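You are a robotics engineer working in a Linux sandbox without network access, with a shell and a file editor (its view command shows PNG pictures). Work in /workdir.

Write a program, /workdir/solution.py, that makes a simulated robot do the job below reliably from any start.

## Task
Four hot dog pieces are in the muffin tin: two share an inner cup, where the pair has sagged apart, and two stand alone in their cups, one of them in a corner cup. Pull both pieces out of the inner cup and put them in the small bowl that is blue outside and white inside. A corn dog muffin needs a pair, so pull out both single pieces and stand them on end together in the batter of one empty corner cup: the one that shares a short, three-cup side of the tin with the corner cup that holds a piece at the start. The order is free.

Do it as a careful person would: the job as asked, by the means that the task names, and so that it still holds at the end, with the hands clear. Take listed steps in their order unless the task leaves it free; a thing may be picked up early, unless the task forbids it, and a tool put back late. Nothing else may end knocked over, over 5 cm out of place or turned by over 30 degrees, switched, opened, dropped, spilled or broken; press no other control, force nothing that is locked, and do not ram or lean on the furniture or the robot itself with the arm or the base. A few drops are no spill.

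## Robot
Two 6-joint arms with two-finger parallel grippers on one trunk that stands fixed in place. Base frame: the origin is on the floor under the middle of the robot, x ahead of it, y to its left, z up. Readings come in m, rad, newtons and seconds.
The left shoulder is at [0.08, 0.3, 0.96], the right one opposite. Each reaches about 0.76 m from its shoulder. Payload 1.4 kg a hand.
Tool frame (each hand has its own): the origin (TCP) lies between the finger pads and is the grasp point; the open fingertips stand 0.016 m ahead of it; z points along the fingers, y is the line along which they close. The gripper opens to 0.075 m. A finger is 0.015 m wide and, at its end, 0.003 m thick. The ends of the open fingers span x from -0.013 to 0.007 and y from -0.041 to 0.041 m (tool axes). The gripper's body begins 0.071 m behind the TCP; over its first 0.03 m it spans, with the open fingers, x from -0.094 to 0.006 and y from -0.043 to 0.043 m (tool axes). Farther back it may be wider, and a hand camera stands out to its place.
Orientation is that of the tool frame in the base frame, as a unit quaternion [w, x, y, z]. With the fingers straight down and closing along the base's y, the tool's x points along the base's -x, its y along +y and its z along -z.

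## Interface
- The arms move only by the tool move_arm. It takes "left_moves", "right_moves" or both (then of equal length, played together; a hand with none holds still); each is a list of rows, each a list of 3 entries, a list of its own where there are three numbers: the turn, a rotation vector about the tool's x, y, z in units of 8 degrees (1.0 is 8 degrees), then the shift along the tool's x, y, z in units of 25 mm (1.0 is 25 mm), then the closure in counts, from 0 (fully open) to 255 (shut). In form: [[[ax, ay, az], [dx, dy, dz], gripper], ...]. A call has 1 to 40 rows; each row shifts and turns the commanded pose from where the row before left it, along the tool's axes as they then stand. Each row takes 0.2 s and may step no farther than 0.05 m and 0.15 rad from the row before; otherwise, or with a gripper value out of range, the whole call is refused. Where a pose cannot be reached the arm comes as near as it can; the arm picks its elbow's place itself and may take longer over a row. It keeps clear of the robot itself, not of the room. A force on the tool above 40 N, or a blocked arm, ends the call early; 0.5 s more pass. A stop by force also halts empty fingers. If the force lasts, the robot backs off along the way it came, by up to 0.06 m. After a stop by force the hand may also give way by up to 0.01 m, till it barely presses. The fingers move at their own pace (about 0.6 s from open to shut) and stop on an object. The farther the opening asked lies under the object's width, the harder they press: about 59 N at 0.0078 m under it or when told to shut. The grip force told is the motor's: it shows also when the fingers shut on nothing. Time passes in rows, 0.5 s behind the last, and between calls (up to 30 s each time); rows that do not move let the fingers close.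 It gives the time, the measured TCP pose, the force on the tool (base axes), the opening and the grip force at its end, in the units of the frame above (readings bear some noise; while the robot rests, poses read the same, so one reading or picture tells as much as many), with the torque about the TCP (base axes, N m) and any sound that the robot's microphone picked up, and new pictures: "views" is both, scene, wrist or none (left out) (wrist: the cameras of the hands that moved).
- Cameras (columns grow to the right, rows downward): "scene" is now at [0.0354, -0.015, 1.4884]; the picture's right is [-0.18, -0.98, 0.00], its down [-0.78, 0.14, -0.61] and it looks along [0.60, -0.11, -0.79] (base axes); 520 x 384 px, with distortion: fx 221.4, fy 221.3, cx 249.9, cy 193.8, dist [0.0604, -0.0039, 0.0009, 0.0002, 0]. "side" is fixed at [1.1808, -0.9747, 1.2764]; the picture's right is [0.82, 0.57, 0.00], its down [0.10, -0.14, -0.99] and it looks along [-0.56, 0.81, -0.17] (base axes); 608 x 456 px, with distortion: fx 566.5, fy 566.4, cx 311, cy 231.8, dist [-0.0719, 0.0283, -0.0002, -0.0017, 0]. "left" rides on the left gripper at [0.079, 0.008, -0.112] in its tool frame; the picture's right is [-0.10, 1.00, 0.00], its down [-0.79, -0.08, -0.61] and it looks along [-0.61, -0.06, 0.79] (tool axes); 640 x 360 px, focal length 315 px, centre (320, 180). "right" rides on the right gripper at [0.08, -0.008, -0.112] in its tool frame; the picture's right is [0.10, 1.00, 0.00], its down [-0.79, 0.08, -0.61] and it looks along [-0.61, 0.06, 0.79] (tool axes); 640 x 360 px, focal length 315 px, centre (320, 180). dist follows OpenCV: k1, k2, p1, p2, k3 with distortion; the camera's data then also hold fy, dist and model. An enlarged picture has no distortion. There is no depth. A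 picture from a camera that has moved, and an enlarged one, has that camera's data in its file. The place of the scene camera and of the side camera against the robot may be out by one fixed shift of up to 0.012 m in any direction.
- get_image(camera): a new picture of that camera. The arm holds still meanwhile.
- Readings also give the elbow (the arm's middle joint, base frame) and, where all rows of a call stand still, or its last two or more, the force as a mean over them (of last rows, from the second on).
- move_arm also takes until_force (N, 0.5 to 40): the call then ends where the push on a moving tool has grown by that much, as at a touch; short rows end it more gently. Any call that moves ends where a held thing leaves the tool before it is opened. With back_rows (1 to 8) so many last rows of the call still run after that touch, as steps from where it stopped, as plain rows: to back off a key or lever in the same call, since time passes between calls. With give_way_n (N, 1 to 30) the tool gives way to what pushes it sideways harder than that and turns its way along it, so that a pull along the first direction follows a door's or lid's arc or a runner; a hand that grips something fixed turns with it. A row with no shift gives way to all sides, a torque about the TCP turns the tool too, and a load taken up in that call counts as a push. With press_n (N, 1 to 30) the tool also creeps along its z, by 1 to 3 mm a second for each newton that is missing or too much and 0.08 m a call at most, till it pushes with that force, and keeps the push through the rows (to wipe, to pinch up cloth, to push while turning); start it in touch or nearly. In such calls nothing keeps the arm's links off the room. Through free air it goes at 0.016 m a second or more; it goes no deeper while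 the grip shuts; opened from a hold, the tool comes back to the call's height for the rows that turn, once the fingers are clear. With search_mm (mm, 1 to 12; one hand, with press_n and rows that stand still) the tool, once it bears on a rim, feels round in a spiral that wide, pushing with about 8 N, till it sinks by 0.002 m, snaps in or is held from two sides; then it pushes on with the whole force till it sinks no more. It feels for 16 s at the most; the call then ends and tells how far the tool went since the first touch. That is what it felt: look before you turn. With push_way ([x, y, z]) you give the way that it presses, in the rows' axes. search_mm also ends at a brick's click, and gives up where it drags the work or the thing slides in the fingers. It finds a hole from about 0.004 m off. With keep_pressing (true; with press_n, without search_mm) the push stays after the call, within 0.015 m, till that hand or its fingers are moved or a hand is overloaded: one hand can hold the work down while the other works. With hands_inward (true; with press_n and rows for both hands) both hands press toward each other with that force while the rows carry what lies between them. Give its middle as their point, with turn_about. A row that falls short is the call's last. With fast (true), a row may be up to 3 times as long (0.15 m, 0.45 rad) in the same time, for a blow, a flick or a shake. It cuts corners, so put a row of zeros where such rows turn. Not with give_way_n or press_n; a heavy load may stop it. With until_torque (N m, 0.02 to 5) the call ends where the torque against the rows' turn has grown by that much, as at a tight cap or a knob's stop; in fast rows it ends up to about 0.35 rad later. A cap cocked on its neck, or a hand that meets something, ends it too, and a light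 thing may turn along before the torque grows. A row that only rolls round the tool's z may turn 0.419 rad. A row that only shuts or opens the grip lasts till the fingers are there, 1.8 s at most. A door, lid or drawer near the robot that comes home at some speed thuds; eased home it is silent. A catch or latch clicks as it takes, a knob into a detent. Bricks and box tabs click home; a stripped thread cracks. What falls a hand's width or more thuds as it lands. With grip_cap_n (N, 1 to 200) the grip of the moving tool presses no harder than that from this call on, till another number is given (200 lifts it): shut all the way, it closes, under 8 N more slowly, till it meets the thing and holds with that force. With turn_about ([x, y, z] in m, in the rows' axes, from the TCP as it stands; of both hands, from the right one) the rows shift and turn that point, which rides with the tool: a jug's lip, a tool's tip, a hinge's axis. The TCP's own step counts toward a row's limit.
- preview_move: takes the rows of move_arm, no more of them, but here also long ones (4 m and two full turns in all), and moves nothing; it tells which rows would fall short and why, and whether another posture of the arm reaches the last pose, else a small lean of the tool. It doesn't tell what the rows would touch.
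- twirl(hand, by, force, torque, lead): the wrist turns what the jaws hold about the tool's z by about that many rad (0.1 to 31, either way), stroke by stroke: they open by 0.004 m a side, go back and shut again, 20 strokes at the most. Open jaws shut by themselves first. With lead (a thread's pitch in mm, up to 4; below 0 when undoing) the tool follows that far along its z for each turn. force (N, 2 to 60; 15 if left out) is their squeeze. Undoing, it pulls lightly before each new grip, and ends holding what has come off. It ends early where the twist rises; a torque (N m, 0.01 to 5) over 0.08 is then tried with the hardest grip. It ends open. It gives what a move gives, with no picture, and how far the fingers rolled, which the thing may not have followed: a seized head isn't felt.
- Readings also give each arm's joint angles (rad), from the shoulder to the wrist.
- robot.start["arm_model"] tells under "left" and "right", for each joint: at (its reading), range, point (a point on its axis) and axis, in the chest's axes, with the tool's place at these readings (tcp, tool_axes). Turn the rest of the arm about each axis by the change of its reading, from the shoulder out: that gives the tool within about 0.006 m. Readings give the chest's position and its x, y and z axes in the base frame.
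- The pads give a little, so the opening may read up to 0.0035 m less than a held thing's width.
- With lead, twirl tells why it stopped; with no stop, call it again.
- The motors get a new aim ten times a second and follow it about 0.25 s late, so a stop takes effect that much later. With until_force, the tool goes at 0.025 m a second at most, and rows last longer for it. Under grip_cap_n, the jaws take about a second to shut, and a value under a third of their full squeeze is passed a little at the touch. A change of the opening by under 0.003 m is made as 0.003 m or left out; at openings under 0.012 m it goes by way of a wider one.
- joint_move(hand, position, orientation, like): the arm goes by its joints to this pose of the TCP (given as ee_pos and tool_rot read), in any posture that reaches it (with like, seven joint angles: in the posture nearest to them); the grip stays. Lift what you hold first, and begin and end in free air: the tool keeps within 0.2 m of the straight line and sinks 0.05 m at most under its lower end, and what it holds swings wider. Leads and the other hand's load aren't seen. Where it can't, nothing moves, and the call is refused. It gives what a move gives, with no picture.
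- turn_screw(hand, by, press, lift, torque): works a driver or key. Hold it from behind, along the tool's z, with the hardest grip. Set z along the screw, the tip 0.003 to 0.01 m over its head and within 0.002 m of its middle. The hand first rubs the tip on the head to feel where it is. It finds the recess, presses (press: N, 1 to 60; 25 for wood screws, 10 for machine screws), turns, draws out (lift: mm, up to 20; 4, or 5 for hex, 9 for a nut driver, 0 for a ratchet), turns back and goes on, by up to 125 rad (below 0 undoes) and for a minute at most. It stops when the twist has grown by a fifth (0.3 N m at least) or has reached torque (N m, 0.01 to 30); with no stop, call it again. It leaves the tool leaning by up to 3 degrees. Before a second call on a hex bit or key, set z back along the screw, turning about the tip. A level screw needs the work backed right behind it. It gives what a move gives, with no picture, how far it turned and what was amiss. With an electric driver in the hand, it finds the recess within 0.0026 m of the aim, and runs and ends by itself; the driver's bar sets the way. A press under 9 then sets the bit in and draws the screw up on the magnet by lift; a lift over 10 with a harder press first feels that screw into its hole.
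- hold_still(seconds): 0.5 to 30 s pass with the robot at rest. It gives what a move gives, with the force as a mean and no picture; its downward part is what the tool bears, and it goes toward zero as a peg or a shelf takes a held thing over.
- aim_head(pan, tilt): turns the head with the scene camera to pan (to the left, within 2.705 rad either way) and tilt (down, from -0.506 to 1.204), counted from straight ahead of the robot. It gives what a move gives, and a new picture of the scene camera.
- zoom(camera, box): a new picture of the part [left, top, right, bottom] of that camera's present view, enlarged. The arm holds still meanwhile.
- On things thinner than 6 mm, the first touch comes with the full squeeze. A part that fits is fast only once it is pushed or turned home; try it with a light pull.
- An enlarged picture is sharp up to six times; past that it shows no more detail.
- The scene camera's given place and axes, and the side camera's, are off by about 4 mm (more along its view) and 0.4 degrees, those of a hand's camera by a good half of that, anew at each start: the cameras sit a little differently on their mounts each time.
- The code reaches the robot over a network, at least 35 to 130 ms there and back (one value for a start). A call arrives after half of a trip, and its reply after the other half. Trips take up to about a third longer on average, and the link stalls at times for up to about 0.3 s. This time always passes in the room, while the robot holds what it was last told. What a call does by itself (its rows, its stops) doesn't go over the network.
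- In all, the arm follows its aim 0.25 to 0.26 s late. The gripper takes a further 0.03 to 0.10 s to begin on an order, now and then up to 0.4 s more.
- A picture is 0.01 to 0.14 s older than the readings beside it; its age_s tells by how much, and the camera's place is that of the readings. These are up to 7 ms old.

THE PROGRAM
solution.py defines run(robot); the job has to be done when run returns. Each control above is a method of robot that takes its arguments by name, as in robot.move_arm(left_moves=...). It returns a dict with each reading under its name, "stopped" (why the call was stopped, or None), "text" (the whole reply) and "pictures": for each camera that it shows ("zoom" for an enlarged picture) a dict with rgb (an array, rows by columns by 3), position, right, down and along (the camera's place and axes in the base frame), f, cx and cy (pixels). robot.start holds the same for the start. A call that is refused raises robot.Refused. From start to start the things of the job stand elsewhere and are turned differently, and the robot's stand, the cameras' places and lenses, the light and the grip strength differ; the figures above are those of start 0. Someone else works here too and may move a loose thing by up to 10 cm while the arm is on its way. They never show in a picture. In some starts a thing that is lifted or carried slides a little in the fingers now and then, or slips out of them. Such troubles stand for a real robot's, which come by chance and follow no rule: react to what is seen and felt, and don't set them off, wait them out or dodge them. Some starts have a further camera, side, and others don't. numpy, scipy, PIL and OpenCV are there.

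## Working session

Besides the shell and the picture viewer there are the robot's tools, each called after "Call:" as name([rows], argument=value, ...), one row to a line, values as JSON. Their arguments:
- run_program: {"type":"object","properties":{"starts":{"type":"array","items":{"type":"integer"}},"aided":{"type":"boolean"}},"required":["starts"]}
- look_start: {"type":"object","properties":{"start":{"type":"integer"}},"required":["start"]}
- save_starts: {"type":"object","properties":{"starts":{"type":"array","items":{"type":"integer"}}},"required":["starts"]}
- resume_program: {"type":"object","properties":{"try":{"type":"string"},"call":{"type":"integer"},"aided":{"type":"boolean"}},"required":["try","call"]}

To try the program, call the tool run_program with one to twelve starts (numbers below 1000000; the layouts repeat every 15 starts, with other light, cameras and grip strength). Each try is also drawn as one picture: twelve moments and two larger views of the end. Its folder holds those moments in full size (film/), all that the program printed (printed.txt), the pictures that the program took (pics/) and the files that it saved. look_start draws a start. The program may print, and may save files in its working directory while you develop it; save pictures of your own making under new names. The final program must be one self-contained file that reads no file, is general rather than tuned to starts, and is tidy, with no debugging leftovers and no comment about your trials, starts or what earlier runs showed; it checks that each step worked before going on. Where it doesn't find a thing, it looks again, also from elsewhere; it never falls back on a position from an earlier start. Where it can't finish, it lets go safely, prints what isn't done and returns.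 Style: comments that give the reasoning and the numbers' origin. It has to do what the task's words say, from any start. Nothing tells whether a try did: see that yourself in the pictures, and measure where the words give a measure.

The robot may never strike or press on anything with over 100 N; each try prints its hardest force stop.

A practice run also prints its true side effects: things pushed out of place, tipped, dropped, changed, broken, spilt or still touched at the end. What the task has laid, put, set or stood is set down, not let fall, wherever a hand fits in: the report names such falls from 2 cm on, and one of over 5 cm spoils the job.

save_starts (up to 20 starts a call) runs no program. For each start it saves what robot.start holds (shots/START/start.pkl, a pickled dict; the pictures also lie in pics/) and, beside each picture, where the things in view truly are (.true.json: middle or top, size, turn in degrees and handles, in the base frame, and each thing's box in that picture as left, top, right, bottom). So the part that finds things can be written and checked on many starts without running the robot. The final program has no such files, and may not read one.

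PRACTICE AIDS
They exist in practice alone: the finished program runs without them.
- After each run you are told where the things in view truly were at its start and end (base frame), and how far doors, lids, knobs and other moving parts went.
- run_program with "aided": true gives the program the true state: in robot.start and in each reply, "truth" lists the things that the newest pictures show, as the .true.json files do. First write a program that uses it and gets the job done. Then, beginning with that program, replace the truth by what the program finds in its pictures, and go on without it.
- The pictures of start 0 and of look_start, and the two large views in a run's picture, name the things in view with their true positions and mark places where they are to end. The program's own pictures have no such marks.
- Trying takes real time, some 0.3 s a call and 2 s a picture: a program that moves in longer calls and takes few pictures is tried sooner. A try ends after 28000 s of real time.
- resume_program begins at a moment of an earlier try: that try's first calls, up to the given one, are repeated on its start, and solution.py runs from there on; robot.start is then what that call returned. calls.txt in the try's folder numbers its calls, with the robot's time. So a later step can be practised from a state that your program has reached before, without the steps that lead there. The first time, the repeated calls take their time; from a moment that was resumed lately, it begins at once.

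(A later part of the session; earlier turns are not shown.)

```bash
cd /workdir && sed -n 1,420p solution.py
```

```text
"""Moves the sagged pair of hot dog pieces to the blue bowl and stands the two single pieces in the free corner cup.

The arms' readings are a centimetre and some degrees off, while a piece is only 9 mm thick. So the tin serves as the
measuring frame: each picture is fitted to the rims of its twelve cups, which tells where the camera, and with it the
hand, really is. The pieces are fitted to the red outlines in three such pictures. The job is a loop of "look, then do
the next thing that is missing", so a piece that slipped or toppled, or a bowl that was moved, is just a new state.

Units are metres, radians and newtons; places are in the base frame unless noted.
"""
from contextlib import suppress
from itertools import product

import cv2
import numpy as np
from scipy import ndimage
from scipy.optimize import least_squares, linear_sum_assignment
from scipy.spatial.transform import Rotation

# Sizes of the kitchen's things. Where they stand and how they are turned is found in the pictures.
WORKTOP = 0.91                                  # height of the counter
TIN_TOP = WORKTOP + 0.031
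TIN_HALF = np.array([0.172, 0.138])             # half of the tin's length and width
CUPS = np.array([[x, y, 0] for x in (-0.126, -0.042, 0.042, 0.126) for y in (-0.087, 0, 0.087)])  # from its middle
CORNER_MATES = {0: 2, 2: 0, 9: 11, 11: 9}       # corner cups that share a three-cup side, as indices into CUPS
CUP_RIM = 0.0345                                # radius
CUP_FLOOR = WORKTOP + 0.002
BATTER = TIN_TOP + 0.004                        # its highest lumps
BATTER_DIP = 0.008                              # its hollows, under the tin's top
FINGER_DIP = 0.015                              # fingertips may go this far under that top, half way to the floor
BOWL_RIM = 0.0735                               # radius
BOWL_TOP = WORKTOP + 0.067
BOWL_FLOOR = WORKTOP + 0.007
PIECE_HALF = np.array([0.010, 0.0048, 0.010])   # a split sausage: half width, half thickness, rounding of its end
PIECE_LENGTH = 0.056                            # middle of the range, 5 to 6.5 cm; each one is measured

# The gripper, from the robot's description (tool frame).
OPEN = 0.075
TIP = np.array([0.007, 0, 0.016])
CAMERA = np.array([0.079, 0, -0.112])

UP = np.array([0.0, 0.0, 1.0])
CLOSING = np.array([0.0, 1.0, 0.0])             # the fingers' line of closing in the tool frame


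class Setback(Exception):
    """A step did not go as planned; the job takes a fresh look and goes on from what it sees."""


def turn(vector):
    """Rotation matrix of a rotation vector."""
    return cv2.Rodrigues(np.asarray(vector, float))[0]


def turn_vector(matrix):
    return Rotation.from_matrix(matrix).as_rotvec()


def size(vector):
    return np.linalg.norm(vector, axis=-1)


def unit(vector):
    return vector / (size(vector)[..., None] + 1e-12)


def level(angle):
    """Horizontal unit vector with this heading."""
    return np.stack([np.cos(angle), np.sin(angle), 0 * angle], -1)


def heading(vector):
    return np.arctan2(vector[..., 1], vector[..., 0])


def grid(*values):
    """All combinations of the values, as one flat array for each."""
    return [v.ravel() for v in np.meshgrid(*values)]


# ---------------------------------------------------------------------------------------------------------------------
# Pictures, the tin and the bowl
# ---------------------------------------------------------------------------------------------------------------------

def blur(image, sigma):
    return cv2.GaussianBlur(image, (0, 0), sigma)


def sample(image, pixels):
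    """The image's values at any array of pixel places; zero outside. OpenCV wants them in rows of limited length."""
    shape, count = pixels.shape[:-1], pixels.size // 2
    flat = np.zeros(((count // 1024 + 1) * 1024, 2), np.float32)
    flat[:count] = np.clip(pixels.reshape(-1, 2), -1e4, 1e4)
    values = cv2.remap(image, flat.reshape(-1, 1024, 2), None, cv2.INTER_LINEAR)
    return values.reshape((-1,) + image.shape[2:])[:count].reshape(shape + image.shape[2:])


def edge_across(edges, pixels, normal):
    """How clear an edge (0 to 1) runs across the given normals."""
    e, x, y = sample(edges, pixels), normal[..., 0], normal[..., 1]
    return e[..., 0] * x * x + 2 * e[..., 1] * x * y + e[..., 2] * y * y


class View:
    """A picture with its camera's place p and axes R, and the colour and edge maps that the fits work on."""

    def __init__(self, picture):
        self.rgb = np.asarray(picture["rgb"]).astype(np.float32)
        self.p = np.array(picture["position"], float)
        self.R = Rotation.from_matrix(np.c_[picture["right"], picture["down"], picture["along"]]).as_matrix()
        self.f = float(picture["f"])
        self.centre = np.array([picture["cx"], picture["cy"]]) - 0.5
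        self.dist = picture.get("dist")
        self.free = np.ones(self.rgb.shape[:2], np.float32)     # 0 where the gripper is in the way

        # Differences of logarithms ignore brightness. Batter has red over green too, but also green over blue, hence
        # the second term; the median of the picture's brighter half takes out the camera's colour cast. Dark wood in
        # the counter's shade has the pieces' hue, but under a fifth of that half's brightness.
        r, g, b = np.moveaxis(np.log(blur(self.rgb, 0.7) + 10), -1, 0)
        red, brighter = (r - g) - 0.35 * np.maximum(g - b, 0), g > np.median(g)
        lit = (np.exp(r - np.median(g[brighter])) - 0.18) / 0.06
        self.red = np.clip(np.minimum((red - np.median(red[brighter]) - 0.12) / 0.16, lit), 0, 1)
        self.yellow = np.clip(g - b - 0.5 * np.maximum(r - g - 0.3, 0), 0, 0.7)
        self.blue = np.clip(b - r + 0.25, 0, 0.8)

        # Edge strength saturates at 4 % of contrast a pixel, so that glints count no more than faint rims.
        log = np.log(blur(self.rgb, 0.8) + 25)
        gx, gy = (cv2.Sobel(log, cv2.CV_32F, *order, scale=1 / 8) for order in ((1, 0), (0, 1)))
        edges = np.stack([(gx * gx).mean(2), (gx * gy).mean(2), (gy * gy).mean(2)], -1)
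        self.edges = edges / (edges[..., :1] + edges[..., 2:] + 0.04 ** 2)

    def displace(self, R, t):
        self.p, self.R = R @ self.p + t, R @ self.R

    def project(self, points):
        d = (points - self.p) @ self.R
        xy = d[..., :2] / np.maximum(d[..., 2:], 1e-3)
        if self.dist is not None:
            r2 = np.minimum((xy ** 2).sum(-1, keepdims=True), 4)
            xy = xy * (1 + self.dist[0] * r2 + self.dist[1] * r2 ** 2)
        return xy * self.f + self.centre

    def rays(self, pixels):
        """Lines of sight, for a picture without distortion."""
        xy = (pixels - self.centre) / self.f
        return unit(np.concatenate([xy, np.ones_like(xy[..., :1])], -1) @ self.R.T)

    def normals(self, points, aside):
        """For points on a level rim: its normal in the picture, toward aside, and the pixels to a millimetre there."""
        here = self.project(points)
        along = self.project(points + 0.001 * np.cross(UP, aside)) - here
        normal = unit(np.stack([along[..., 1], -along[..., 0]], -1))
        per_mm = ((self.project(points + 0.001 * aside) - here) * normal).sum(-1, keepdims=True)
        return normal * np.sign(per_mm), np.abs(per_mm)


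class Tin:
    def __init__(self, centre, yaw):
        self.centre, self.yaw = np.array([centre[0], centre[1], TIN_TOP]), yaw
        self.axes = turn(yaw * UP)
        self.cups = self.centre + CUPS @ self.axes.T
        # Shifts by a row of cups, after which most rims still fit.
        self.repeats = [self.axes @ [0.084 * i, 0.087 * j, 0] for i in (-1, 0, 1) for j in (-1, 0, 1) if i or j]

    def rim(self, density):
        """Points on the cups' rims, and directions to their plain side: the metal round them, not the lumpy batter."""
        count = 3 * density // 10
        out = np.tile(level(np.arange(count) * 2 * np.pi / count), (len(CUPS), 1))
        return np.repeat(self.cups, count, 0) + CUP_RIM * out, out

    def probes(self, view):
        """Rim points, their directions, points that should have the colour, points that should not, the colour."""
        rim, out = self.rim(40)
        return rim, out, rim - 0.0195 * out - 0.005 * UP, rim + 0.0075 * out, view.yellow

    def outside(self, points):
        """How far the points lie beyond the tin's edge, seen from above; negative over the tin."""
        return (np.abs((points - self.centre) @ self.axes)[..., :2] - TIN_HALF).max(-1)

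    def cup_at(self, point):
        distances = size((self.cups - point)[:, :2])
        return int(distances.argmin()) if distances.min() < CUP_RIM else None

    def radius(self, points):
        """From the middle of the nearest cup."""
        offset = (points - self.centre) @ self.axes
        return np.hypot(*(np.abs(offset[..., k, None] - np.unique(CUPS[:, k])).min(-1) for k in (0, 1)))

    def surface(self, points, dip):
        """The sheet, and a level that lies up to dip lower in the cups, but not near their walls."""
        return TIN_TOP - np.clip(1.5 * (CUP_RIM - 0.007 - self.radius(points)), 0, dip)

    def in_metal(self, points):
        """How far balls of 4 mm round the points reach into the sheet or a cup's wall, which slopes by 1 in 4."""
        depth = TIN_TOP - points[:, 2]
        inside = np.minimum(depth, self.radius(points) - CUP_RIM + depth / 4) + 0.004
        return np.maximum(inside, 0) * (self.outside(points) < 0)


class Bowl:
    def __init__(self, centre):
        self.centre, self.repeats = np.array([centre[0], centre[1], BOWL_TOP]), []

    def rim(self, density):
        """Its plain side is the white inside, since the tin or anything else may show behind it."""
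        out = level(np.arange(density) * 2 * np.pi / density)
        return self.centre + BOWL_RIM * out, -out

    def probes(self, view):
        """As for the tin: on the camera's side it is blue just under the rim and white just behind it."""
        rim, inward = self.rim(60)
        wall = level(heading(view.p - self.centre) + np.linspace(-1.1, 1.1, 60))
        near = self.centre + BOWL_RIM * wall
        return rim, inward, near - 0.008 * UP, near - 0.008 * wall, view.blue

    def radius(self, points):
        return size((points - self.centre)[..., :2])

    def floor(self, points):
        """Height of the inside: flat for 3 cm round the middle, then a quarter ellipse up to the rim."""
        r = np.clip(self.radius(points), 0.03, BOWL_RIM) / BOWL_RIM
        return BOWL_TOP - (BOWL_TOP - BOWL_FLOOR) * np.sqrt((1 - r ** 2) / (1 - (0.03 / BOWL_RIM) ** 2))

    def contents(self, view):
        """1 at the pixels where something in the bowl would show, if it stood up to 1 cm over the rim."""
        rim, mask = self.rim(40)[0], np.zeros_like(view.red)
        ahead = rim[(rim - view.p) @ view.R[:, 2] > 0.03]
        if len(ahead):
            cv2.fillConvexPoly(mask, cv2.convexHull(view.project(np.r_[ahead, ahead + 0.01 * UP]).astype(np.int32)), 1)
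        return mask

    def red_area(self, view):
        """Square metres of red that show in it."""
        return (view.red * self.contents(view) > 0.7).sum() * (size(self.centre - view.p) / view.f) ** 2


class Counter:
    """The worktop with the tin and the bowl on it, as something to stand on, keep clear of and hide behind."""

    def __init__(self, tin=None, bowl=None):
        self.tin, self.bowl = tin, bowl

    def height(self, points, dip=FINGER_DIP):
        z = np.where(self.tin.outside(points) < 0.003, self.tin.surface(points, dip), WORKTOP)
        return np.where(self.bowl.radius(points) < BOWL_RIM, self.bowl.floor(points), z)

    def clearance(self, points):
        """Distance to the worktop, the tin or the bowl's wall, which is given 5 mm of spare room."""
        r, z = self.bowl.radius(points), points[..., 2]
        tin = np.maximum(self.tin.outside(points), z - self.tin.surface(points, FINGER_DIP))
        angle = np.linspace(0.45, np.pi / 2, 16)
        profile = np.c_[BOWL_RIM * np.sin(angle), BOWL_TOP - (BOWL_TOP - WORKTOP) * np.cos(angle)]
        wall = size(np.stack([r, np.where(r > BOWL_RIM, np.maximum(z, BOWL_TOP), z)], -1)[..., None, :] - profile)
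        return np.min([z - WORKTOP, tin, wall.min(-1) - 0.005], 0)

    def hidden(self, view, points):
        """Whether the tin, its batter or the bowl's wall may lie between a point and the camera."""
        steps = points[:, None] + unit(view.p - points)[:, None] * np.arange(0, 0.12, 0.004)[:, None]
        in_bowl = self.bowl.radius(steps) < BOWL_RIM
        through_wall = (in_bowl != in_bowl[:, :1]) & (steps[..., 2] < BOWL_TOP)
        top = np.where(self.tin.radius(steps) < CUP_RIM - 0.005, BATTER, TIN_TOP)
        in_tin = (self.tin.outside(steps) < 0) & (steps[..., 2] < top - 0.001)
        return (through_wall | in_tin).any(1)


def worktop_grid(height):
    """Places within the arms' reach, 4 mm apart."""
    x, y = np.mgrid[0.25:0.92:0.004, -0.8:0.8:0.004]
    return np.stack([x, y, np.full_like(x, height)], -1)


def spot_tins(view):
    """The likeliest rough place of the tin: evenly yellow in all twelve cups, and on none of the metal between."""
    places = worktop_grid(TIN_TOP)
    yellow = blur(sample(view.yellow, view.project(places)), 2.0)
    metal = np.array([[x, y, 0] for x in (-0.084, 0, 0.084) for y in (-0.125, -0.0435, 0.0435, 0.125)])
    padded, (rows, columns) = np.pad(yellow, 50), yellow.shape

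    def yellow_at(offsets, yaw):
        cells = np.round(offsets @ turn(yaw * UP).T / 0.004).astype(int) + 50
        return np.stack([padded[i:i + rows, j:j + columns] for i, j, _ in cells])

    found = []
    for yaw in np.radians(np.arange(-90, 90, 3)):
        cups, between = yellow_at(CUPS, yaw), yellow_at(metal, yaw)
        score = cups.mean(0) - cups.std(0) - between.mean(0) - between.std(0)
        found.append((score.max(), Tin(places.reshape(-1, 3)[score.argmax()], yaw)))
    return [max(found, key=lambda entry: entry[0])[1]]


def spot_bowls(view):
    """Up to four rough places, the best first, where a rim of the bowl's size is blue outside and not inside."""
    places = worktop_grid(BOWL_TOP)
    wall = level(heading(view.p - places)[..., None] + np.linspace(-0.9, 0.9, 9))
    near = places[..., None, :] + BOWL_RIM * wall
    outside = sample(view.blue, view.project(near - 0.009 * UP))
    inside = sample(view.blue, view.project(near - 0.02 * wall))
    score = (outside - inside).mean(-1) - 0.5 * outside.std(-1)
    peaks = np.flatnonzero((score == ndimage.maximum_filter(score, 31)) & (score > 0.02))
    return [Bowl(places.reshape(-1, 3)[k]) for k in peaks[np.argsort(-score.flat[peaks])[:4]]]


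def misplacement(x, pivot):
    """Rotation and translation for a shift x[:3] and a turn x[3:] about the pivot."""
    R = turn(x[3:])
    return R, pivot + x[:3] - R @ pivot


def search_rims(view, thing, pivot, spread, seed):
    """Rough misplacement of a thing in a picture: draws many, keeps the best 50, and draws again round those.

    The maps are blurred at first, and colour then counts most, so that the search is drawn in from afar.
    """
    rng = np.random.default_rng(seed)
    rim, aside, coloured, plain, colour = thing.probes(view)
    normal, _ = view.normals(rim, aside)
    points = np.concatenate([rim, rim + 0.0075 * aside, coloured, plain]) - pivot
    mean, cov = np.zeros(6), np.diag(spread ** 2)
    for step, sigma in enumerate((4, 4, 3, 3, 2, 2, 1.5, 1.2, 1, 1)):
        x = rng.multivariate_normal(mean, cov, 500 if step else 2500)
        turns = Rotation.from_rotvec(x[:, 3:]).as_matrix().transpose(0, 2, 1)
        pixels = view.project(points @ turns + x[:, None, :3] + pivot).reshape(len(x), 4, -1, 2)
        edge = edge_across(blur(view.edges, sigma), pixels[:, :2], normal)
        tint = sample(blur(colour, sigma), pixels[:, 2:])
        free = sample(view.free, pixels)
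        score = free[:, :2].min(1) * (edge[:, 0] - edge[:, 1])
        score += 0.4 * sigma * free[:, 2:].min(1) * (tint[:, 0] - tint[:, 1])
        best = x[np.argsort(0.1 * ((x / spread) ** 2).sum(1) - score.sum(1))[:50]]
        mean, cov = best.mean(0), 1.3 * np.cov(best.T) + np.diag((0.02 * spread) ** 2)
    return mean


def off_by_a_row(view, thing, R, t):
    """Whether the thing's colour shows better a repeat away, by half a cup's worth (12 probes a cup)."""
    _, _, coloured, plain, colour = thing.probes(view)
    pixels = view.project((np.array([coloured, plain]) + np.array([0 * t] + thing.repeats)[:, None, None]) @ R.T + t)
    tint, free = sample(colour, pixels), sample(view.free, pixels).min(1)
    gains = (free * (tint[:, 0] - tint[:, 1])).sum(1)
    usual = gains[0] / (free[0].sum() + 1)
    scores = gains - 0.4 * usual * free.sum(1)      # so a cup in sight that is bare counts against a place
    return scores.max() > scores[0] + 6 * abs(usual)


def fit_rims(view, thing, pivot, spread, seed=0):
    """The motion (R, t) that carries the thing to where the picture shows it, and the share of its rims that fit.

    spread holds the expected sizes of the shift and of the turn about the pivot.
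    """
    x = search_rims(view, thing, pivot, spread, seed)
    rim, aside = thing.rim(130)

    def seen_at(x):
        R, t = misplacement(x, pivot)
        return rim @ R.T + t

    for window in (7, 5, 4, 3, 2.5, 2.5):
        # Each rim point looks this many pixels either way for an edge with no other 5 mm off on the plain side; that
        # tells the rim from the edges of the batter, or of things behind the bowl.
        pixels = view.project(seen_at(x))
        normal, per_mm = view.normals(seen_at(x), aside)
        offsets = np.linspace(-window, window, 21)
        lip, gap = np.maximum(0.6 * per_mm, 0.5), np.maximum(4.5 * per_mm, 2.5)

        def edge(shifts):
            lines = [pixels[:, None] + (offsets + shift)[..., None] * normal[:, None] for shift in shifts]
            return np.mean([edge_across(view.edges, line, normal[:, None]) for line in lines], 0)

        strength = (edge([-lip, 0, lip]) - edge([gap, 1.4 * gap])) * np.exp(-0.5 * (offsets / window) ** 2)
        peak = strength.max(1)
        near = np.abs(offsets - offsets[strength.argmax(1), None]) < 0.8 * window
        weight = near * np.maximum(strength - 0.7 * peak[:, None], 0)
        found = pixels + (weight @ offsets / (weight.sum(1) + 1e-9))[:, None] * normal
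        visible = sample(view.free, np.stack([pixels, pixels + (1.4 * gap + window) * normal])).min(0) > 0.99
        used = visible & (peak > 0.1)

        def miss(x):
            """In units of 0.7 pixels or 0.7 mm, whichever is more."""
            return ((view.project(seen_at(x)) - found) * normal).sum(1) / (0.7 * np.hypot(1, per_mm[:, 0]))

        def residuals(x):
            r = miss(x)[used] * 2.5 / window    # grows only logarithmically below, so that false edges pull little
            return np.r_[np.sign(r) * np.sqrt(np.log1p(r ** 2) * peak[used]) * window / 5, x / spread]

        x = least_squares(residuals, x, x_scale=spread, max_nfev=15).x
    motion, share = misplacement(x, pivot), (used & (np.abs(miss(x)) < 1.2)).sum() / max(visible.sum(), 40)
    return motion, 0 if off_by_a_row(view, thing, *motion) else share


# ---------------------------------------------------------------------------------------------------------------------
# The pieces
# ---------------------------------------------------------------------------------------------------------------------

FRINGE = np.array([0.0005, 0.0007, 0])      # blur makes the red patch this much wider than the piece
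UPRIGHT = 0.4       # batter holds a piece up to about this lean; beyond it, it sinks against the cup's rim (45 degrees)
SLANTED = 0.95      # up to this lean, closing fingers can right a piece about its foot
LYING = 1.35        # beyond this lean, either end may be taken for the top

# How far a fit may stray from its guess: shift of the top (3), turn about the piece's own axes (3), length.
LOOSE = np.array([0.01, 0.01, 0.01, 0.3, 0.3, 0.4, 0.003])
CLOSE = np.array([0.003, 0.003, 0.002, 0.05, 0.05, 0.1, 0.001])
IN_HAND = np.array([0.0025, 0.0015, 0.0025, 0.03, 0.05, 0.05, 0.002])


class Piece:
    """A flat stick with rounded ends: its top, the direction up from its foot, and the normal of its broad face."""

    def __init__(self, top, up, face, length=PIECE_LENGTH):
        self.top, self.up, self.length = np.array(top), unit(up), length
        self.face = unit(face - (face @ self.up) * self.up)
        self.axes = np.c_[np.cross(self.face, self.up), self.face, self.up]
        self.foot = self.at(length)
        self.middle = self.at(length / 2)
        self.lean = np.arccos(min(abs(self.up[2]), 1))

    def at(self, depth):
        """The point on its axis so far from the top."""
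        return self.top - np.multiply.outer(depth, self.up)

    def displaced(self, R, t):
        return Piece(R @ self.top + t, R @ self.up, R @ self.face, self.length)
```

Call:
run_program(starts=[1048,1049,1050,1051,1052,1053,1054,1055,1056,1057,1058,1059], aided=false)

```text
start 1048: the program ran to its end; ended at 380 s after 224 calls; force stops 0; side effects: none; picture: runs/033_start1048/film.png
truly, at the start (base frame, m): hot dog piece middle [0.637, 0.159, 0.943], turned 8.0 degrees; cereal bowl middle [0.538, -0.195, 0.944], turned 176.0 degrees; hot dog piece middle [0.627, 0.123, 0.942], turned 174.0 degrees; hot dog piece middle [0.556, 0.249, 0.941], turned 0.0 degrees; near row first muffin cup top [0.547, 0.063, 0.912], turned 0.0 degrees; hot dog piece middle [0.64, 0.251, 0.945], turned -14.0 degrees; muffin tin middle [0.673, 0.15, 0.925], turned 0.0 degrees
truly, at the end (base frame, m): hot dog piece middle [0.54, -0.177, 0.923], turned 74.0 degrees; cereal bowl middle [0.538, -0.195, 0.944], turned 176.0 degrees; hot dog piece middle [0.537, -0.212, 0.925], turned 173.0 degrees; hot dog piece middle [0.543, 0.064, 0.94], turned 4.0 degrees; near row first muffin cup top [0.547, 0.063, 0.912], turned 0.0 degrees; hot dog piece middle [0.544, 0.051, 0.947], turned 3.0 degrees
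Done.

start 1049: the program ran to its end; ended at 402 s after 230 calls; force stops 0; side effects: none; picture: runs/033_start1049/film.png
truly, at the start (base frame, m): hot dog piece middle [0.586, 0.109, 0.943], turned 8.0 degrees; cereal bowl middle [0.616, -0.196, 0.944], turned -3.0 degrees; hot dog piece middle [0.576, 0.073, 0.942], turned 174.0 degrees; hot dog piece middle [0.505, 0.199, 0.941], turned 0.0 degrees; near row first muffin cup top [0.496, 0.013, 0.912], turned 0.0 degrees; hot dog piece middle [0.589, 0.201, 0.945], turned -14.0 degrees; muffin tin middle [0.622, 0.1, 0.925], turned 0.0 degrees
truly, at the end (base frame, m): hot dog piece middle [0.619, -0.214, 0.947], turned 26.0 degrees; cereal bowl middle [0.616, -0.196, 0.944], turned -3.0 degrees; hot dog piece middle [0.615, -0.184, 0.942], turned -165.0 degrees; hot dog piece middle [0.494, 0.016, 0.94], turned -3.0 degrees; near row first muffin cup top [0.496, 0.013, 0.912], turned 0.0 degrees; hot dog piece middle [0.493, 0.003, 0.945], turned -1.0 degrees
Done.

start 1050: the program ran to its end; ended at 469 s after 284 calls; force stops 0; side effects: none; picture: runs/033_start1050/film.png
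truly, at the start (base frame, m): hot dog piece middle [0.699, 0.159, 0.943], turned 8.0 degrees; cereal bowl middle [0.604, -0.172, 0.944], turned -117.0 degrees; hot dog piece middle [0.689, 0.123, 0.942], turned 174.0 degrees; hot dog piece middle [0.618, 0.249, 0.941], turned 0.0 degrees; near row first muffin cup top [0.609, 0.063, 0.912], turned 0.0 degrees; hot dog piece middle [0.702, 0.251, 0.945], turned -14.0 degrees; muffin tin middle [0.735, 0.15, 0.925], turned 0.0 degrees
truly, at the end (base frame, m): hot dog piece middle [0.6, -0.165, 0.947], turned 0.0 degrees; cereal bowl middle [0.604, -0.172, 0.944], turned -117.0 degrees; hot dog piece middle [0.606, -0.188, 0.942], turned 180.0 degrees; hot dog piece middle [0.607, 0.062, 0.94], turned -6.0 degrees; near row first muffin cup top [0.609, 0.063, 0.912], turned 0.0 degrees; hot dog piece middle [0.605, 0.048, 0.95], turned -7.0 degrees
Done.

start 1051: the program ran to its end; ended at 450 s after 262 calls; force stops 0; side effects: none; picture: runs/033_start1051/film.png
truly, at the start (base frame, m): hot dog piece middle [0.562, 0.159, 0.943], turned 8.0 degrees; cereal bowl middle [0.518, -0.202, 0.944], turned -136.0 degrees; hot dog piece middle [0.552, 0.123, 0.942], turned 174.0 degrees; hot dog piece middle [0.481, 0.249, 0.941], turned 0.0 degrees; near row first muffin cup top [0.472, 0.063, 0.912], turned 0.0 degrees; hot dog piece middle [0.565, 0.251, 0.945], turned -14.0 degrees; muffin tin middle [0.598, 0.15, 0.925], turned 0.0 degrees
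truly, at the end (base frame, m): hot dog piece middle [0.521, -0.192, 0.947], turned -1.0 degrees; cereal bowl middle [0.518, -0.202, 0.944], turned -136.0 degrees; hot dog piece middle [0.523, -0.209, 0.923], turned -77.0 degrees; hot dog piece middle [0.47, 0.069, 0.941], turned -1.0 degrees; near row first muffin cup top [0.472, 0.063, 0.912], turned 0.0 degrees; hot dog piece middle [0.469, 0.057, 0.944], turned -1.0 degrees; muffin tin middle [0.598, 0.15, 0.925], turned 0.0 degrees
Done.

start 1052: the program ran to its end; ended at 705 s after 390 calls; force stops 0; side effects: none; picture: runs/033_start1052/film.png
truly, at the start (base frame, m): hot dog piece middle [0.684, 0.142, 0.943], turned 8.0 degrees; cereal bowl middle [0.624, -0.147, 0.944], turned -143.0 degrees; hot dog piece middle [0.674, 0.106, 0.942], turned 174.0 degrees; hot dog piece middle [0.603, 0.232, 0.941], turned 0.0 degrees; near row first muffin cup top [0.594, 0.046, 0.912], turned 0.0 degrees; hot dog piece middle [0.687, 0.234, 0.945], turned -14.0 degrees; muffin tin middle [0.72, 0.133, 0.925], turned 0.0 degrees
truly, at the end (base frame, m): hot dog piece middle [0.642, -0.159, 0.947], turned 45.0 degrees; cereal bowl middle [0.624, -0.147, 0.944], turned -143.0 degrees; hot dog piece middle [0.631, -0.132, 0.942], turned 151.0 degrees; hot dog piece middle [0.579, 0.053, 0.942], turned -7.0 degrees; near row first muffin cup top [0.594, 0.046, 0.912], turned 0.0 degrees; hot dog piece middle [0.579, 0.04, 0.945], turned -12.0 degrees
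Setback: stopped in row 6 (left hand): the held thing left the tool; the commanded pose is now the measured one
Setback: the tin is not where it was
Done.

start 1053: the program ran to its end; ended at 327 s after 206 calls; force stops 0; side effects: none; picture: runs/033_start1053/film.png
truly, at the start (base frame, m): hot dog piece middle [0.588, 0.059, 0.943], turned 8.0 degrees; cereal bowl middle [0.464, -0.208, 0.944], turned -2.0 degrees; hot dog piece middle [0.578, 0.023, 0.942], turned 174.0 degrees; hot dog piece middle [0.507, 0.149, 0.941], turned 0.0 degrees; near row first muffin cup top [0.498, -0.037, 0.912], turned 0.0 degrees; hot dog piece middle [0.591, 0.151, 0.945], turned -14.0 degrees; muffin tin middle [0.624, 0.05, 0.925], turned 0.0 degrees
truly, at the end (base frame, m): hot dog piece middle [0.452, -0.218, 0.947], turned -63.0 degrees; cereal bowl middle [0.464, -0.208, 0.944], turned -1.0 degrees; hot dog piece middle [0.475, -0.198, 0.942], turned 125.0 degrees; hot dog piece middle [0.497, -0.032, 0.94], turned 1.0 degrees; near row first muffin cup top [0.498, -0.037, 0.912], turned 0.0 degrees; hot dog piece middle [0.501, -0.043, 0.944], turned 2.0 degrees
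Done.

start 1054: the program ran to its end; ended at 348 s after 203 calls; force stops 0; side effects: none; picture: runs/033_start1054/film.png
truly, at the start (base frame, m): hot dog piece middle [0.583, 0.059, 0.943], turned 8.0 degrees; cereal bowl middle [0.556, -0.256, 0.944], turned 30.0 degrees; hot dog piece middle [0.573, 0.023, 0.942], turned 174.0 degrees; hot dog piece middle [0.502, 0.149, 0.941], turned 0.0 degrees; near row first muffin cup top [0.493, -0.037, 0.912], turned 0.0 degrees; hot dog piece middle [0.586, 0.151, 0.945], turned -14.0 degrees; muffin tin middle [0.619, 0.05, 0.925], turned 0.0 degrees
truly, at the end (base frame, m): hot dog piece middle [0.57, -0.258, 0.923], turned -37.0 degrees; cereal bowl middle [0.556, -0.256, 0.944], turned 30.0 degrees; hot dog piece middle [0.537, -0.245, 0.926], turned 97.0 degrees; hot dog piece middle [0.491, -0.032, 0.94], turned 0.0 degrees; near row first muffin cup top [0.493, -0.037, 0.912], turned 0.0 degrees; hot dog piece middle [0.489, -0.046, 0.945], turned 0.0 degrees
Done.

start 1055: the program ran to its end; ended at 457 s after 268 calls; force stops 0; side effects: none; picture: runs/033_start1055/film.png
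truly, at the start (base frame, m): hot dog piece middle [0.634, 0.102, 0.943], turned 8.0 degrees; cereal bowl middle [0.594, -0.211, 0.944], turned -52.0 degrees; hot dog piece middle [0.624, 0.066, 0.942], turned 174.0 degrees; hot dog piece middle [0.553, 0.192, 0.941], turned 0.0 degrees; near row first muffin cup top [0.544, 0.006, 0.912], turned 0.0 degrees; hot dog piece middle [0.637, 0.194, 0.945], turned -14.0 degrees; muffin tin middle [0.67, 0.093, 0.925], turned 0.0 degrees
truly, at the end (base frame, m): hot dog piece middle [0.6, -0.216, 0.923], turned -52.0 degrees; cereal bowl middle [0.594, -0.211, 0.944], turned -52.0 degrees; hot dog piece middle [0.58, -0.209, 0.923], turned 119.0 degrees; hot dog piece middle [0.542, 0.011, 0.941], turned 0.0 degrees; near row first muffin cup top [0.544, 0.006, 0.912], turned 0.0 degrees; hot dog piece middle [0.541, -0.003, 0.945], turned -1.0 degrees
Done.

start 1056: the program ran to its end; ended at 600 s after 365 calls; force stops 0; side effects: none; picture: runs/033_start1056/film.png
truly, at the start (base frame, m): hot dog piece middle [0.589, 0.109, 0.943], turned 8.0 degrees; cereal bowl middle [0.655, -0.218, 0.944], turned 15.0 degrees; hot dog piece middle [0.579, 0.073, 0.942], turned 174.0 degrees; hot dog piece middle [0.508, 0.199, 0.941], turned 0.0 degrees; near row first muffin cup top [0.499, 0.013, 0.912], turned 0.0 degrees; hot dog piece middle [0.592, 0.201, 0.945], turned -14.0 degrees; muffin tin middle [0.625, 0.1, 0.925], turned 0.0 degrees
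truly, at the end (base frame, m): hot dog piece middle [0.654, -0.234, 0.947], turned -8.0 degrees; cereal bowl middle [0.655, -0.218, 0.944], turned 15.0 degrees; hot dog piece middle [0.667, -0.207, 0.942], turned 138.0 degrees; hot dog piece middle [0.499, 0.015, 0.94], turned 1.0 degrees; near row first muffin cup top [0.499, 0.013, 0.912], turned 0.0 degrees; hot dog piece middle [0.502, 0.004, 0.944], turned 2.0 degrees
Done.

start 1057: the program ran to its end; ended at 463 s after 270 calls; force stops 0; side effects: none; picture: runs/033_start1057/film.png
truly, at the start (base frame, m): hot dog piece middle [0.684, 0.198, 0.943], turned 8.0 degrees; cereal bowl middle [0.676, -0.149, 0.944], turned -35.0 degrees; hot dog piece middle [0.674, 0.162, 0.942], turned 174.0 degrees; hot dog piece middle [0.603, 0.288, 0.941], turned 0.0 degrees; near row first muffin cup top [0.594, 0.102, 0.912], turned 0.0 degrees; hot dog piece middle [0.687, 0.29, 0.945], turned -14.0 degrees; muffin tin middle [0.72, 0.189, 0.925], turned 0.0 degrees
truly, at the end (base frame, m): hot dog piece middle [0.665, -0.138, 0.947], turned 18.0 degrees; cereal bowl middle [0.676, -0.149, 0.944], turned -35.0 degrees; hot dog piece middle [0.674, -0.163, 0.942], turned 179.0 degrees; hot dog piece middle [0.59, 0.098, 0.94], turned -5.0 degrees; near row first muffin cup top [0.594, 0.102, 0.912], turned 0.0 degrees; hot dog piece middle [0.595, 0.085, 0.946], turned -3.0 degrees
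Done.

start 1058: the program ran to its end; ended at 439 s after 260 calls; force stops 0; side effects: none; picture: runs/033_start1058/film.png
truly, at the start (base frame, m): hot dog piece middle [0.634, 0.09, 0.943], turned 8.0 degrees; cereal bowl middle [0.591, -0.232, 0.944], turned 3.0 degrees; hot dog piece middle [0.624, 0.054, 0.942], turned 174.0 degrees; hot dog piece middle [0.553, 0.18, 0.941], turned 0.0 degrees; near row first muffin cup top [0.544, -0.006, 0.912], turned 0.0 degrees; hot dog piece middle [0.637, 0.182, 0.945], turned -14.0 degrees; muffin tin middle [0.67, 0.081, 0.925], turned 0.0 degrees
truly, at the end (base frame, m): hot dog piece middle [0.601, -0.218, 0.923], turned 41.0 degrees; cereal bowl middle [0.591, -0.232, 0.944], turned 3.0 degrees; hot dog piece middle [0.576, -0.243, 0.925], turned 135.0 degrees; hot dog piece middle [0.542, -0.004, 0.94], turned -5.0 degrees; near row first muffin cup top [0.544, -0.006, 0.912], turned 0.0 degrees; hot dog piece middle [0.539, -0.018, 0.949], turned -11.0 degrees
Done.

start 1059: the program ran to its end; ended at 449 s after 267 calls; force stops 0; side effects: none; picture: runs/033_start1059/film.png
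truly, at the start (base frame, m): hot dog piece middle [0.634, 0.052, 0.943], turned 8.0 degrees; cereal bowl middle [0.568, -0.251, 0.944], turned -22.0 degrees; hot dog piece middle [0.624, 0.016, 0.942], turned 174.0 degrees; hot dog piece middle [0.553, 0.142, 0.941], turned 0.0 degrees; near row first muffin cup top [0.544, -0.044, 0.912], turned 0.0 degrees; hot dog piece middle [0.637, 0.144, 0.945], turned -14.0 degrees; muffin tin middle [0.67, 0.043, 0.925], turned 0.0 degrees
truly, at the end (base frame, m): hot dog piece middle [0.567, -0.245, 0.923], turned -43.0 degrees; cereal bowl middle [0.568, -0.251, 0.944], turned -22.0 degrees; hot dog piece middle [0.546, -0.22, 0.936], turned -106.0 degrees; hot dog piece middle [0.541, -0.041, 0.94], turned -4.0 degrees; near row first muffin cup top [0.544, -0.044, 0.912], turned 0.0 degrees; hot dog piece middle [0.54, -0.056, 0.944], turned -8.0 degrees
Done.
```

```bash
cd /workdir && cmp solution.py my/solution_033.py && cat endview.py && python3 endview.py 'runs/033_*' && ls runs/033_start1052 runs/033_start1052/film && cat runs/033_start1052/printed.txt
```

```text
# montage of the last pictures of each try: goal cup from scene / both hands, and bowl
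import sys,glob,json,cv2,numpy as np
def red(im):
    r,g,b=np.moveaxis(np.log(cv2.GaussianBlur(im[...,::-1].astype(np.float32),(0,0),.7)+10),-1,0)
    x=(r-g)-.35*np.maximum(g-b,0);br=g>np.median(g)
    return ((x-np.median(x[br])>.28)&(np.exp(r-np.median(g[br]))>.36)).astype(np.uint8)
def crop(f,h,flip,n=160):
    im=cv2.imread(f);m=cv2.morphologyEx(red(im),cv2.MORPH_OPEN,np.ones((5,5)))
    k,lab,st,cen=cv2.connectedComponentsWithStats(m)
    H,W=m.shape
    c=min(range(1,k),key=lambda j:np.hypot(cen[j][0]-W/2,cen[j][1]-H/3)-(st[j,4]>150)*1e3) if k>1 else None
    x,y=cen[c] if c else (W/2,H/2)
    o=cv2.resize(cv2.getRectSubPix(im,(2*h,2*h),(float(x),float(y))),(n,n),interpolation=cv2.INTER_CUBIC)
    return o[::-1,::-1] if flip else o
cells=[]
for d in sorted(glob.glob(sys.argv[1])):
    z=sorted(glob.glob(d+'/pics/*_zoom.png'))[-2:];w=sorted(glob.glob(d+'/pics/*_left.png')+glob.glob(d+'/pics/*_right.png'))[-2:]
    b=cv2.resize(cv2.imread(z[1]),(160,160),interpolation=cv2.INTER_AREA)
    row=np.hstack([crop(z[0],70,0)]+[crop(f,50,1) for f in w]+[b]).copy()
    cv2.putText(row,d.split('start')[1],(2,14),0,.5,(255,255,0),2);cells.append(row)
if len(cells)%2: cells.append(0*cells[0])
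cv2.imwrite('my/o.png',np.vstack([np.hstack(cells[k:k+2]) for k in range(0,len(cells),2)]))
runs/033_start1052:
calls.txt
film
film.png
pics
printed.txt
solution.py

runs/033_start1052/film:
00_0s.png
01_18s.png
02_69s.png
03_98s.png
04_135s.png
05_170s.png
06_223s.png
07_284s.png
08_355s.png
09_477s.png
10_599s.png
11_705s.png
Setback: stopped in row 6 (left hand): the held thing left the tool; the commanded pose is now the measured one
Setback: the tin is not where it was
Done.
```

View /workdir/runs/033_start1052/film.png

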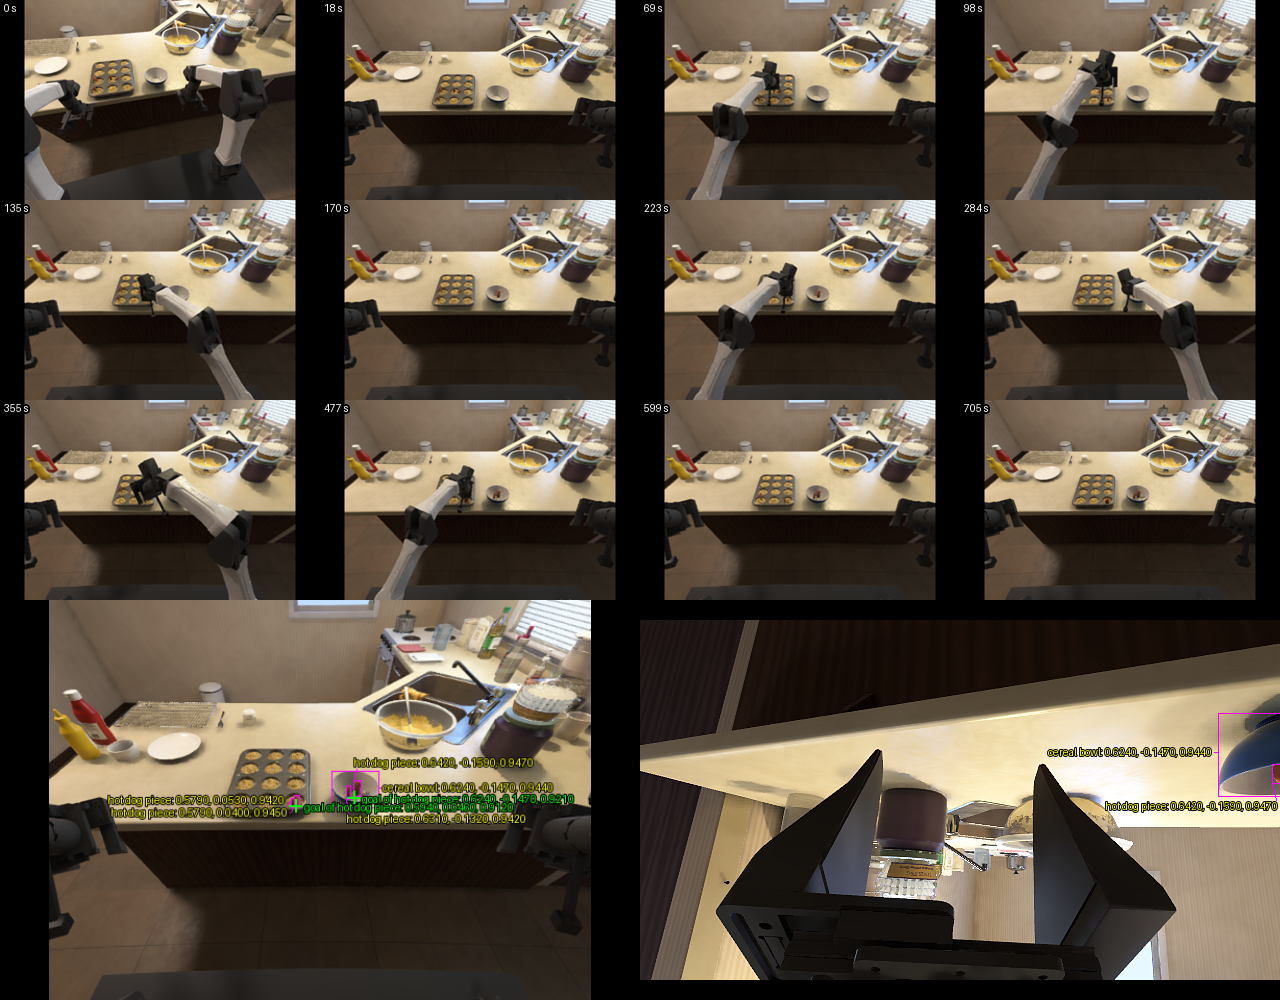

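View /workdir/my/o.png

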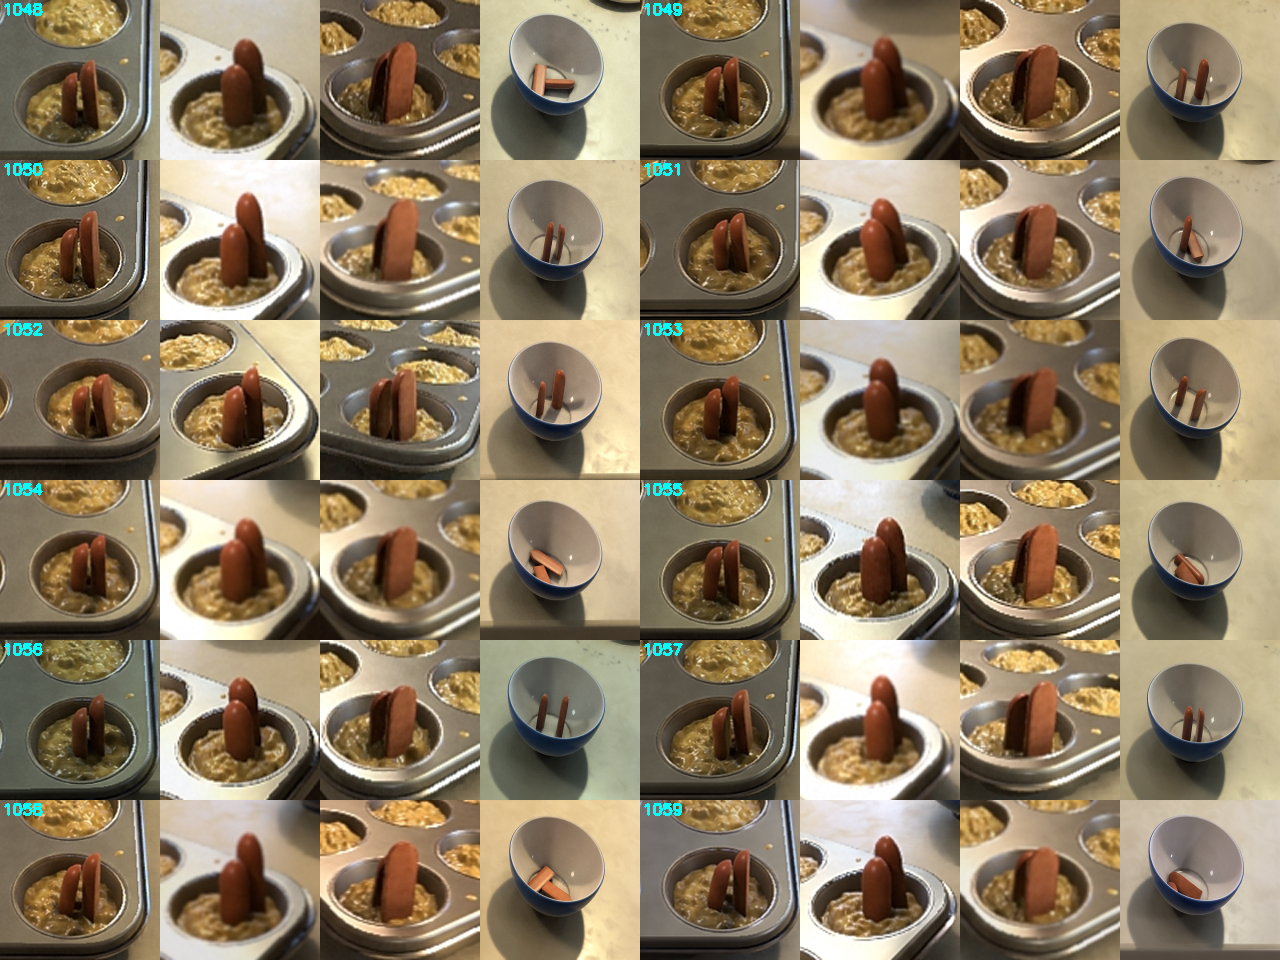

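```bash
cd /workdir && grep -n -i -E 'left the tool|stopp' runs/033_start1052/calls.txt | cut -c1-300; sed -n 1,3p runs/033_start1052/calls.txt | cut -c1-300; ls runs/033_start1052/pics | grep png | tr '\n' ' '
```

```text
1 1.6 s move_arm
2 3.5 s move_arm
3 4.8 s move_arm
000_left.png 000_right.png 000_scene.png 000_side.png 006_left.png 012_right.png 013_scene.png 014_zoom.png 015_scene.png 016_zoom.png 018_left.png 022_right.png 028_left.png 045_left.png 061_zoom.png 062_zoom.png 065_left.png 069_right.png 073_right.png 087_right.png 101_zoom.png 102_zoom.png 104_left.png 108_right.png 112_left.png 132_left.png 147_zoom.png 148_zoom.png 150_left.png 154_right.png 158_right.png 177_right.png 190_zoom.png 191_zoom.png 194_left.png 197_right.png 201_left.png 220_zoom.png 221_zoom.png 223_left.png 227_right.png 230_left.png 245_left.png 263_zoom.png 264_zoom.png 267_left.png 270_right.png 274_left.png 304_left.png 318_zoom.png 319_zoom.png 321_left.png 324_right.png 328_left.png 341_left.png 343_zoom.png 344_zoom.png 347_left.png 362_zoom.png 363_zoom.png 365_left.png 368_right.png 372_left.png 385_left.png 399_zoom.png 400_zoom.png 402_left.png 405_right.png 409_left.png 425_zoom.png 426_zoom.png 428_left.png 431_right.png 
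```

```bash
cd /workdir && sed -n 170,235p runs/033_start1052/calls.txt | tr '\n' ';'; echo; python3 - <<'E'
import cv2,numpy as np
d='runs/033_start1052/pics/'
names=['190_zoom','194_left','197_right','201_left','220_zoom','221_zoom','223_left','227_right','230_left','245_left','263_zoom','264_zoom','318_zoom','328_left','341_left','343_zoom']
cells=[]
for n in names:
    im=cv2.imread(d+n+'.png')
    if 'zoom' not in n: im=im[::-1,::-1]
    h,w=im.shape[:2]; s=min(400/w,280/h)
    im=cv2.resize(im,None,fx=s,fy=s,interpolation=cv2.INTER_AREA)
    c=np.zeros((280,400,3),np.uint8); c[:im.shape[0],:im.shape[1]]=im
    cv2.putText(c,n,(3,16),0,.55,(255,255,0),2); cells.append(c)
cv2.imwrite('my/o2.png',np.vstack([np.hstack(cells[k:k+4]) for k in range(0,16,4)]))
E
```

```text
170 311.9 s move_arm;171 317.8 s move_arm;172 318.6 s move_arm;173 320.5 s move_arm;174 322.2 s move_arm;175 323.5 s move_arm;176 324.5 s move_arm;177 325.6 s move_arm;178 326.5 s move_arm;179 328.4 s move_arm;180 329.4 s move_arm;181 330.6 s hold_still;182 332.4 s move_arm;183 334.1 s move_arm;184 336.4 s move_arm;185 337.5 s hold_still;186 338.6 s move_arm;187 340.0 s move_arm;188 341.1 s move_arm;189 344.1 s move_arm;190 344.3 s zoom;191 344.9 s zoom;192 347.6 s move_arm;193 348.5 s move_arm;194 351.5 s move_arm;195 354.9 s move_arm;196 355.8 s move_arm;197 359.7 s move_arm;198 371.5 s move_arm;199 372.4 s move_arm;200 374.2 s move_arm;201 375.7 s move_arm;202 377.0 s move_arm;203 377.8 s move_arm;204 378.7 s move_arm;205 379.7 s move_arm;206 380.6 s move_arm;207 382.6 s move_arm;208 383.5 s move_arm;209 384.6 s hold_still;210 386.5 s move_arm;211 388.1 s move_arm;212 390.6 s move_arm;213 391.5 s move_arm;214 393.0 s move_arm;215 394.6 s move_arm;216 395.6 s move_arm;217 396.9 s move_arm;218 398.4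 s move_arm;219 399.8 s move_arm;220 401.2 s move_arm;221 402.6 s move_arm;222 403.7 s move_arm;223 404.8 s move_arm;224 405.8 s move_arm;225 406.9 s move_arm;226 408.7 s move_arm;227 410.5 s move_arm;228 411.8 s move_arm;229 414.8 s move_arm;230 415.0 s zoom;231 415.6 s zoom;232 418.3 s move_arm;233 419.1 s move_arm;234 422.3 s move_arm;235 425.2 s move_arm;
```

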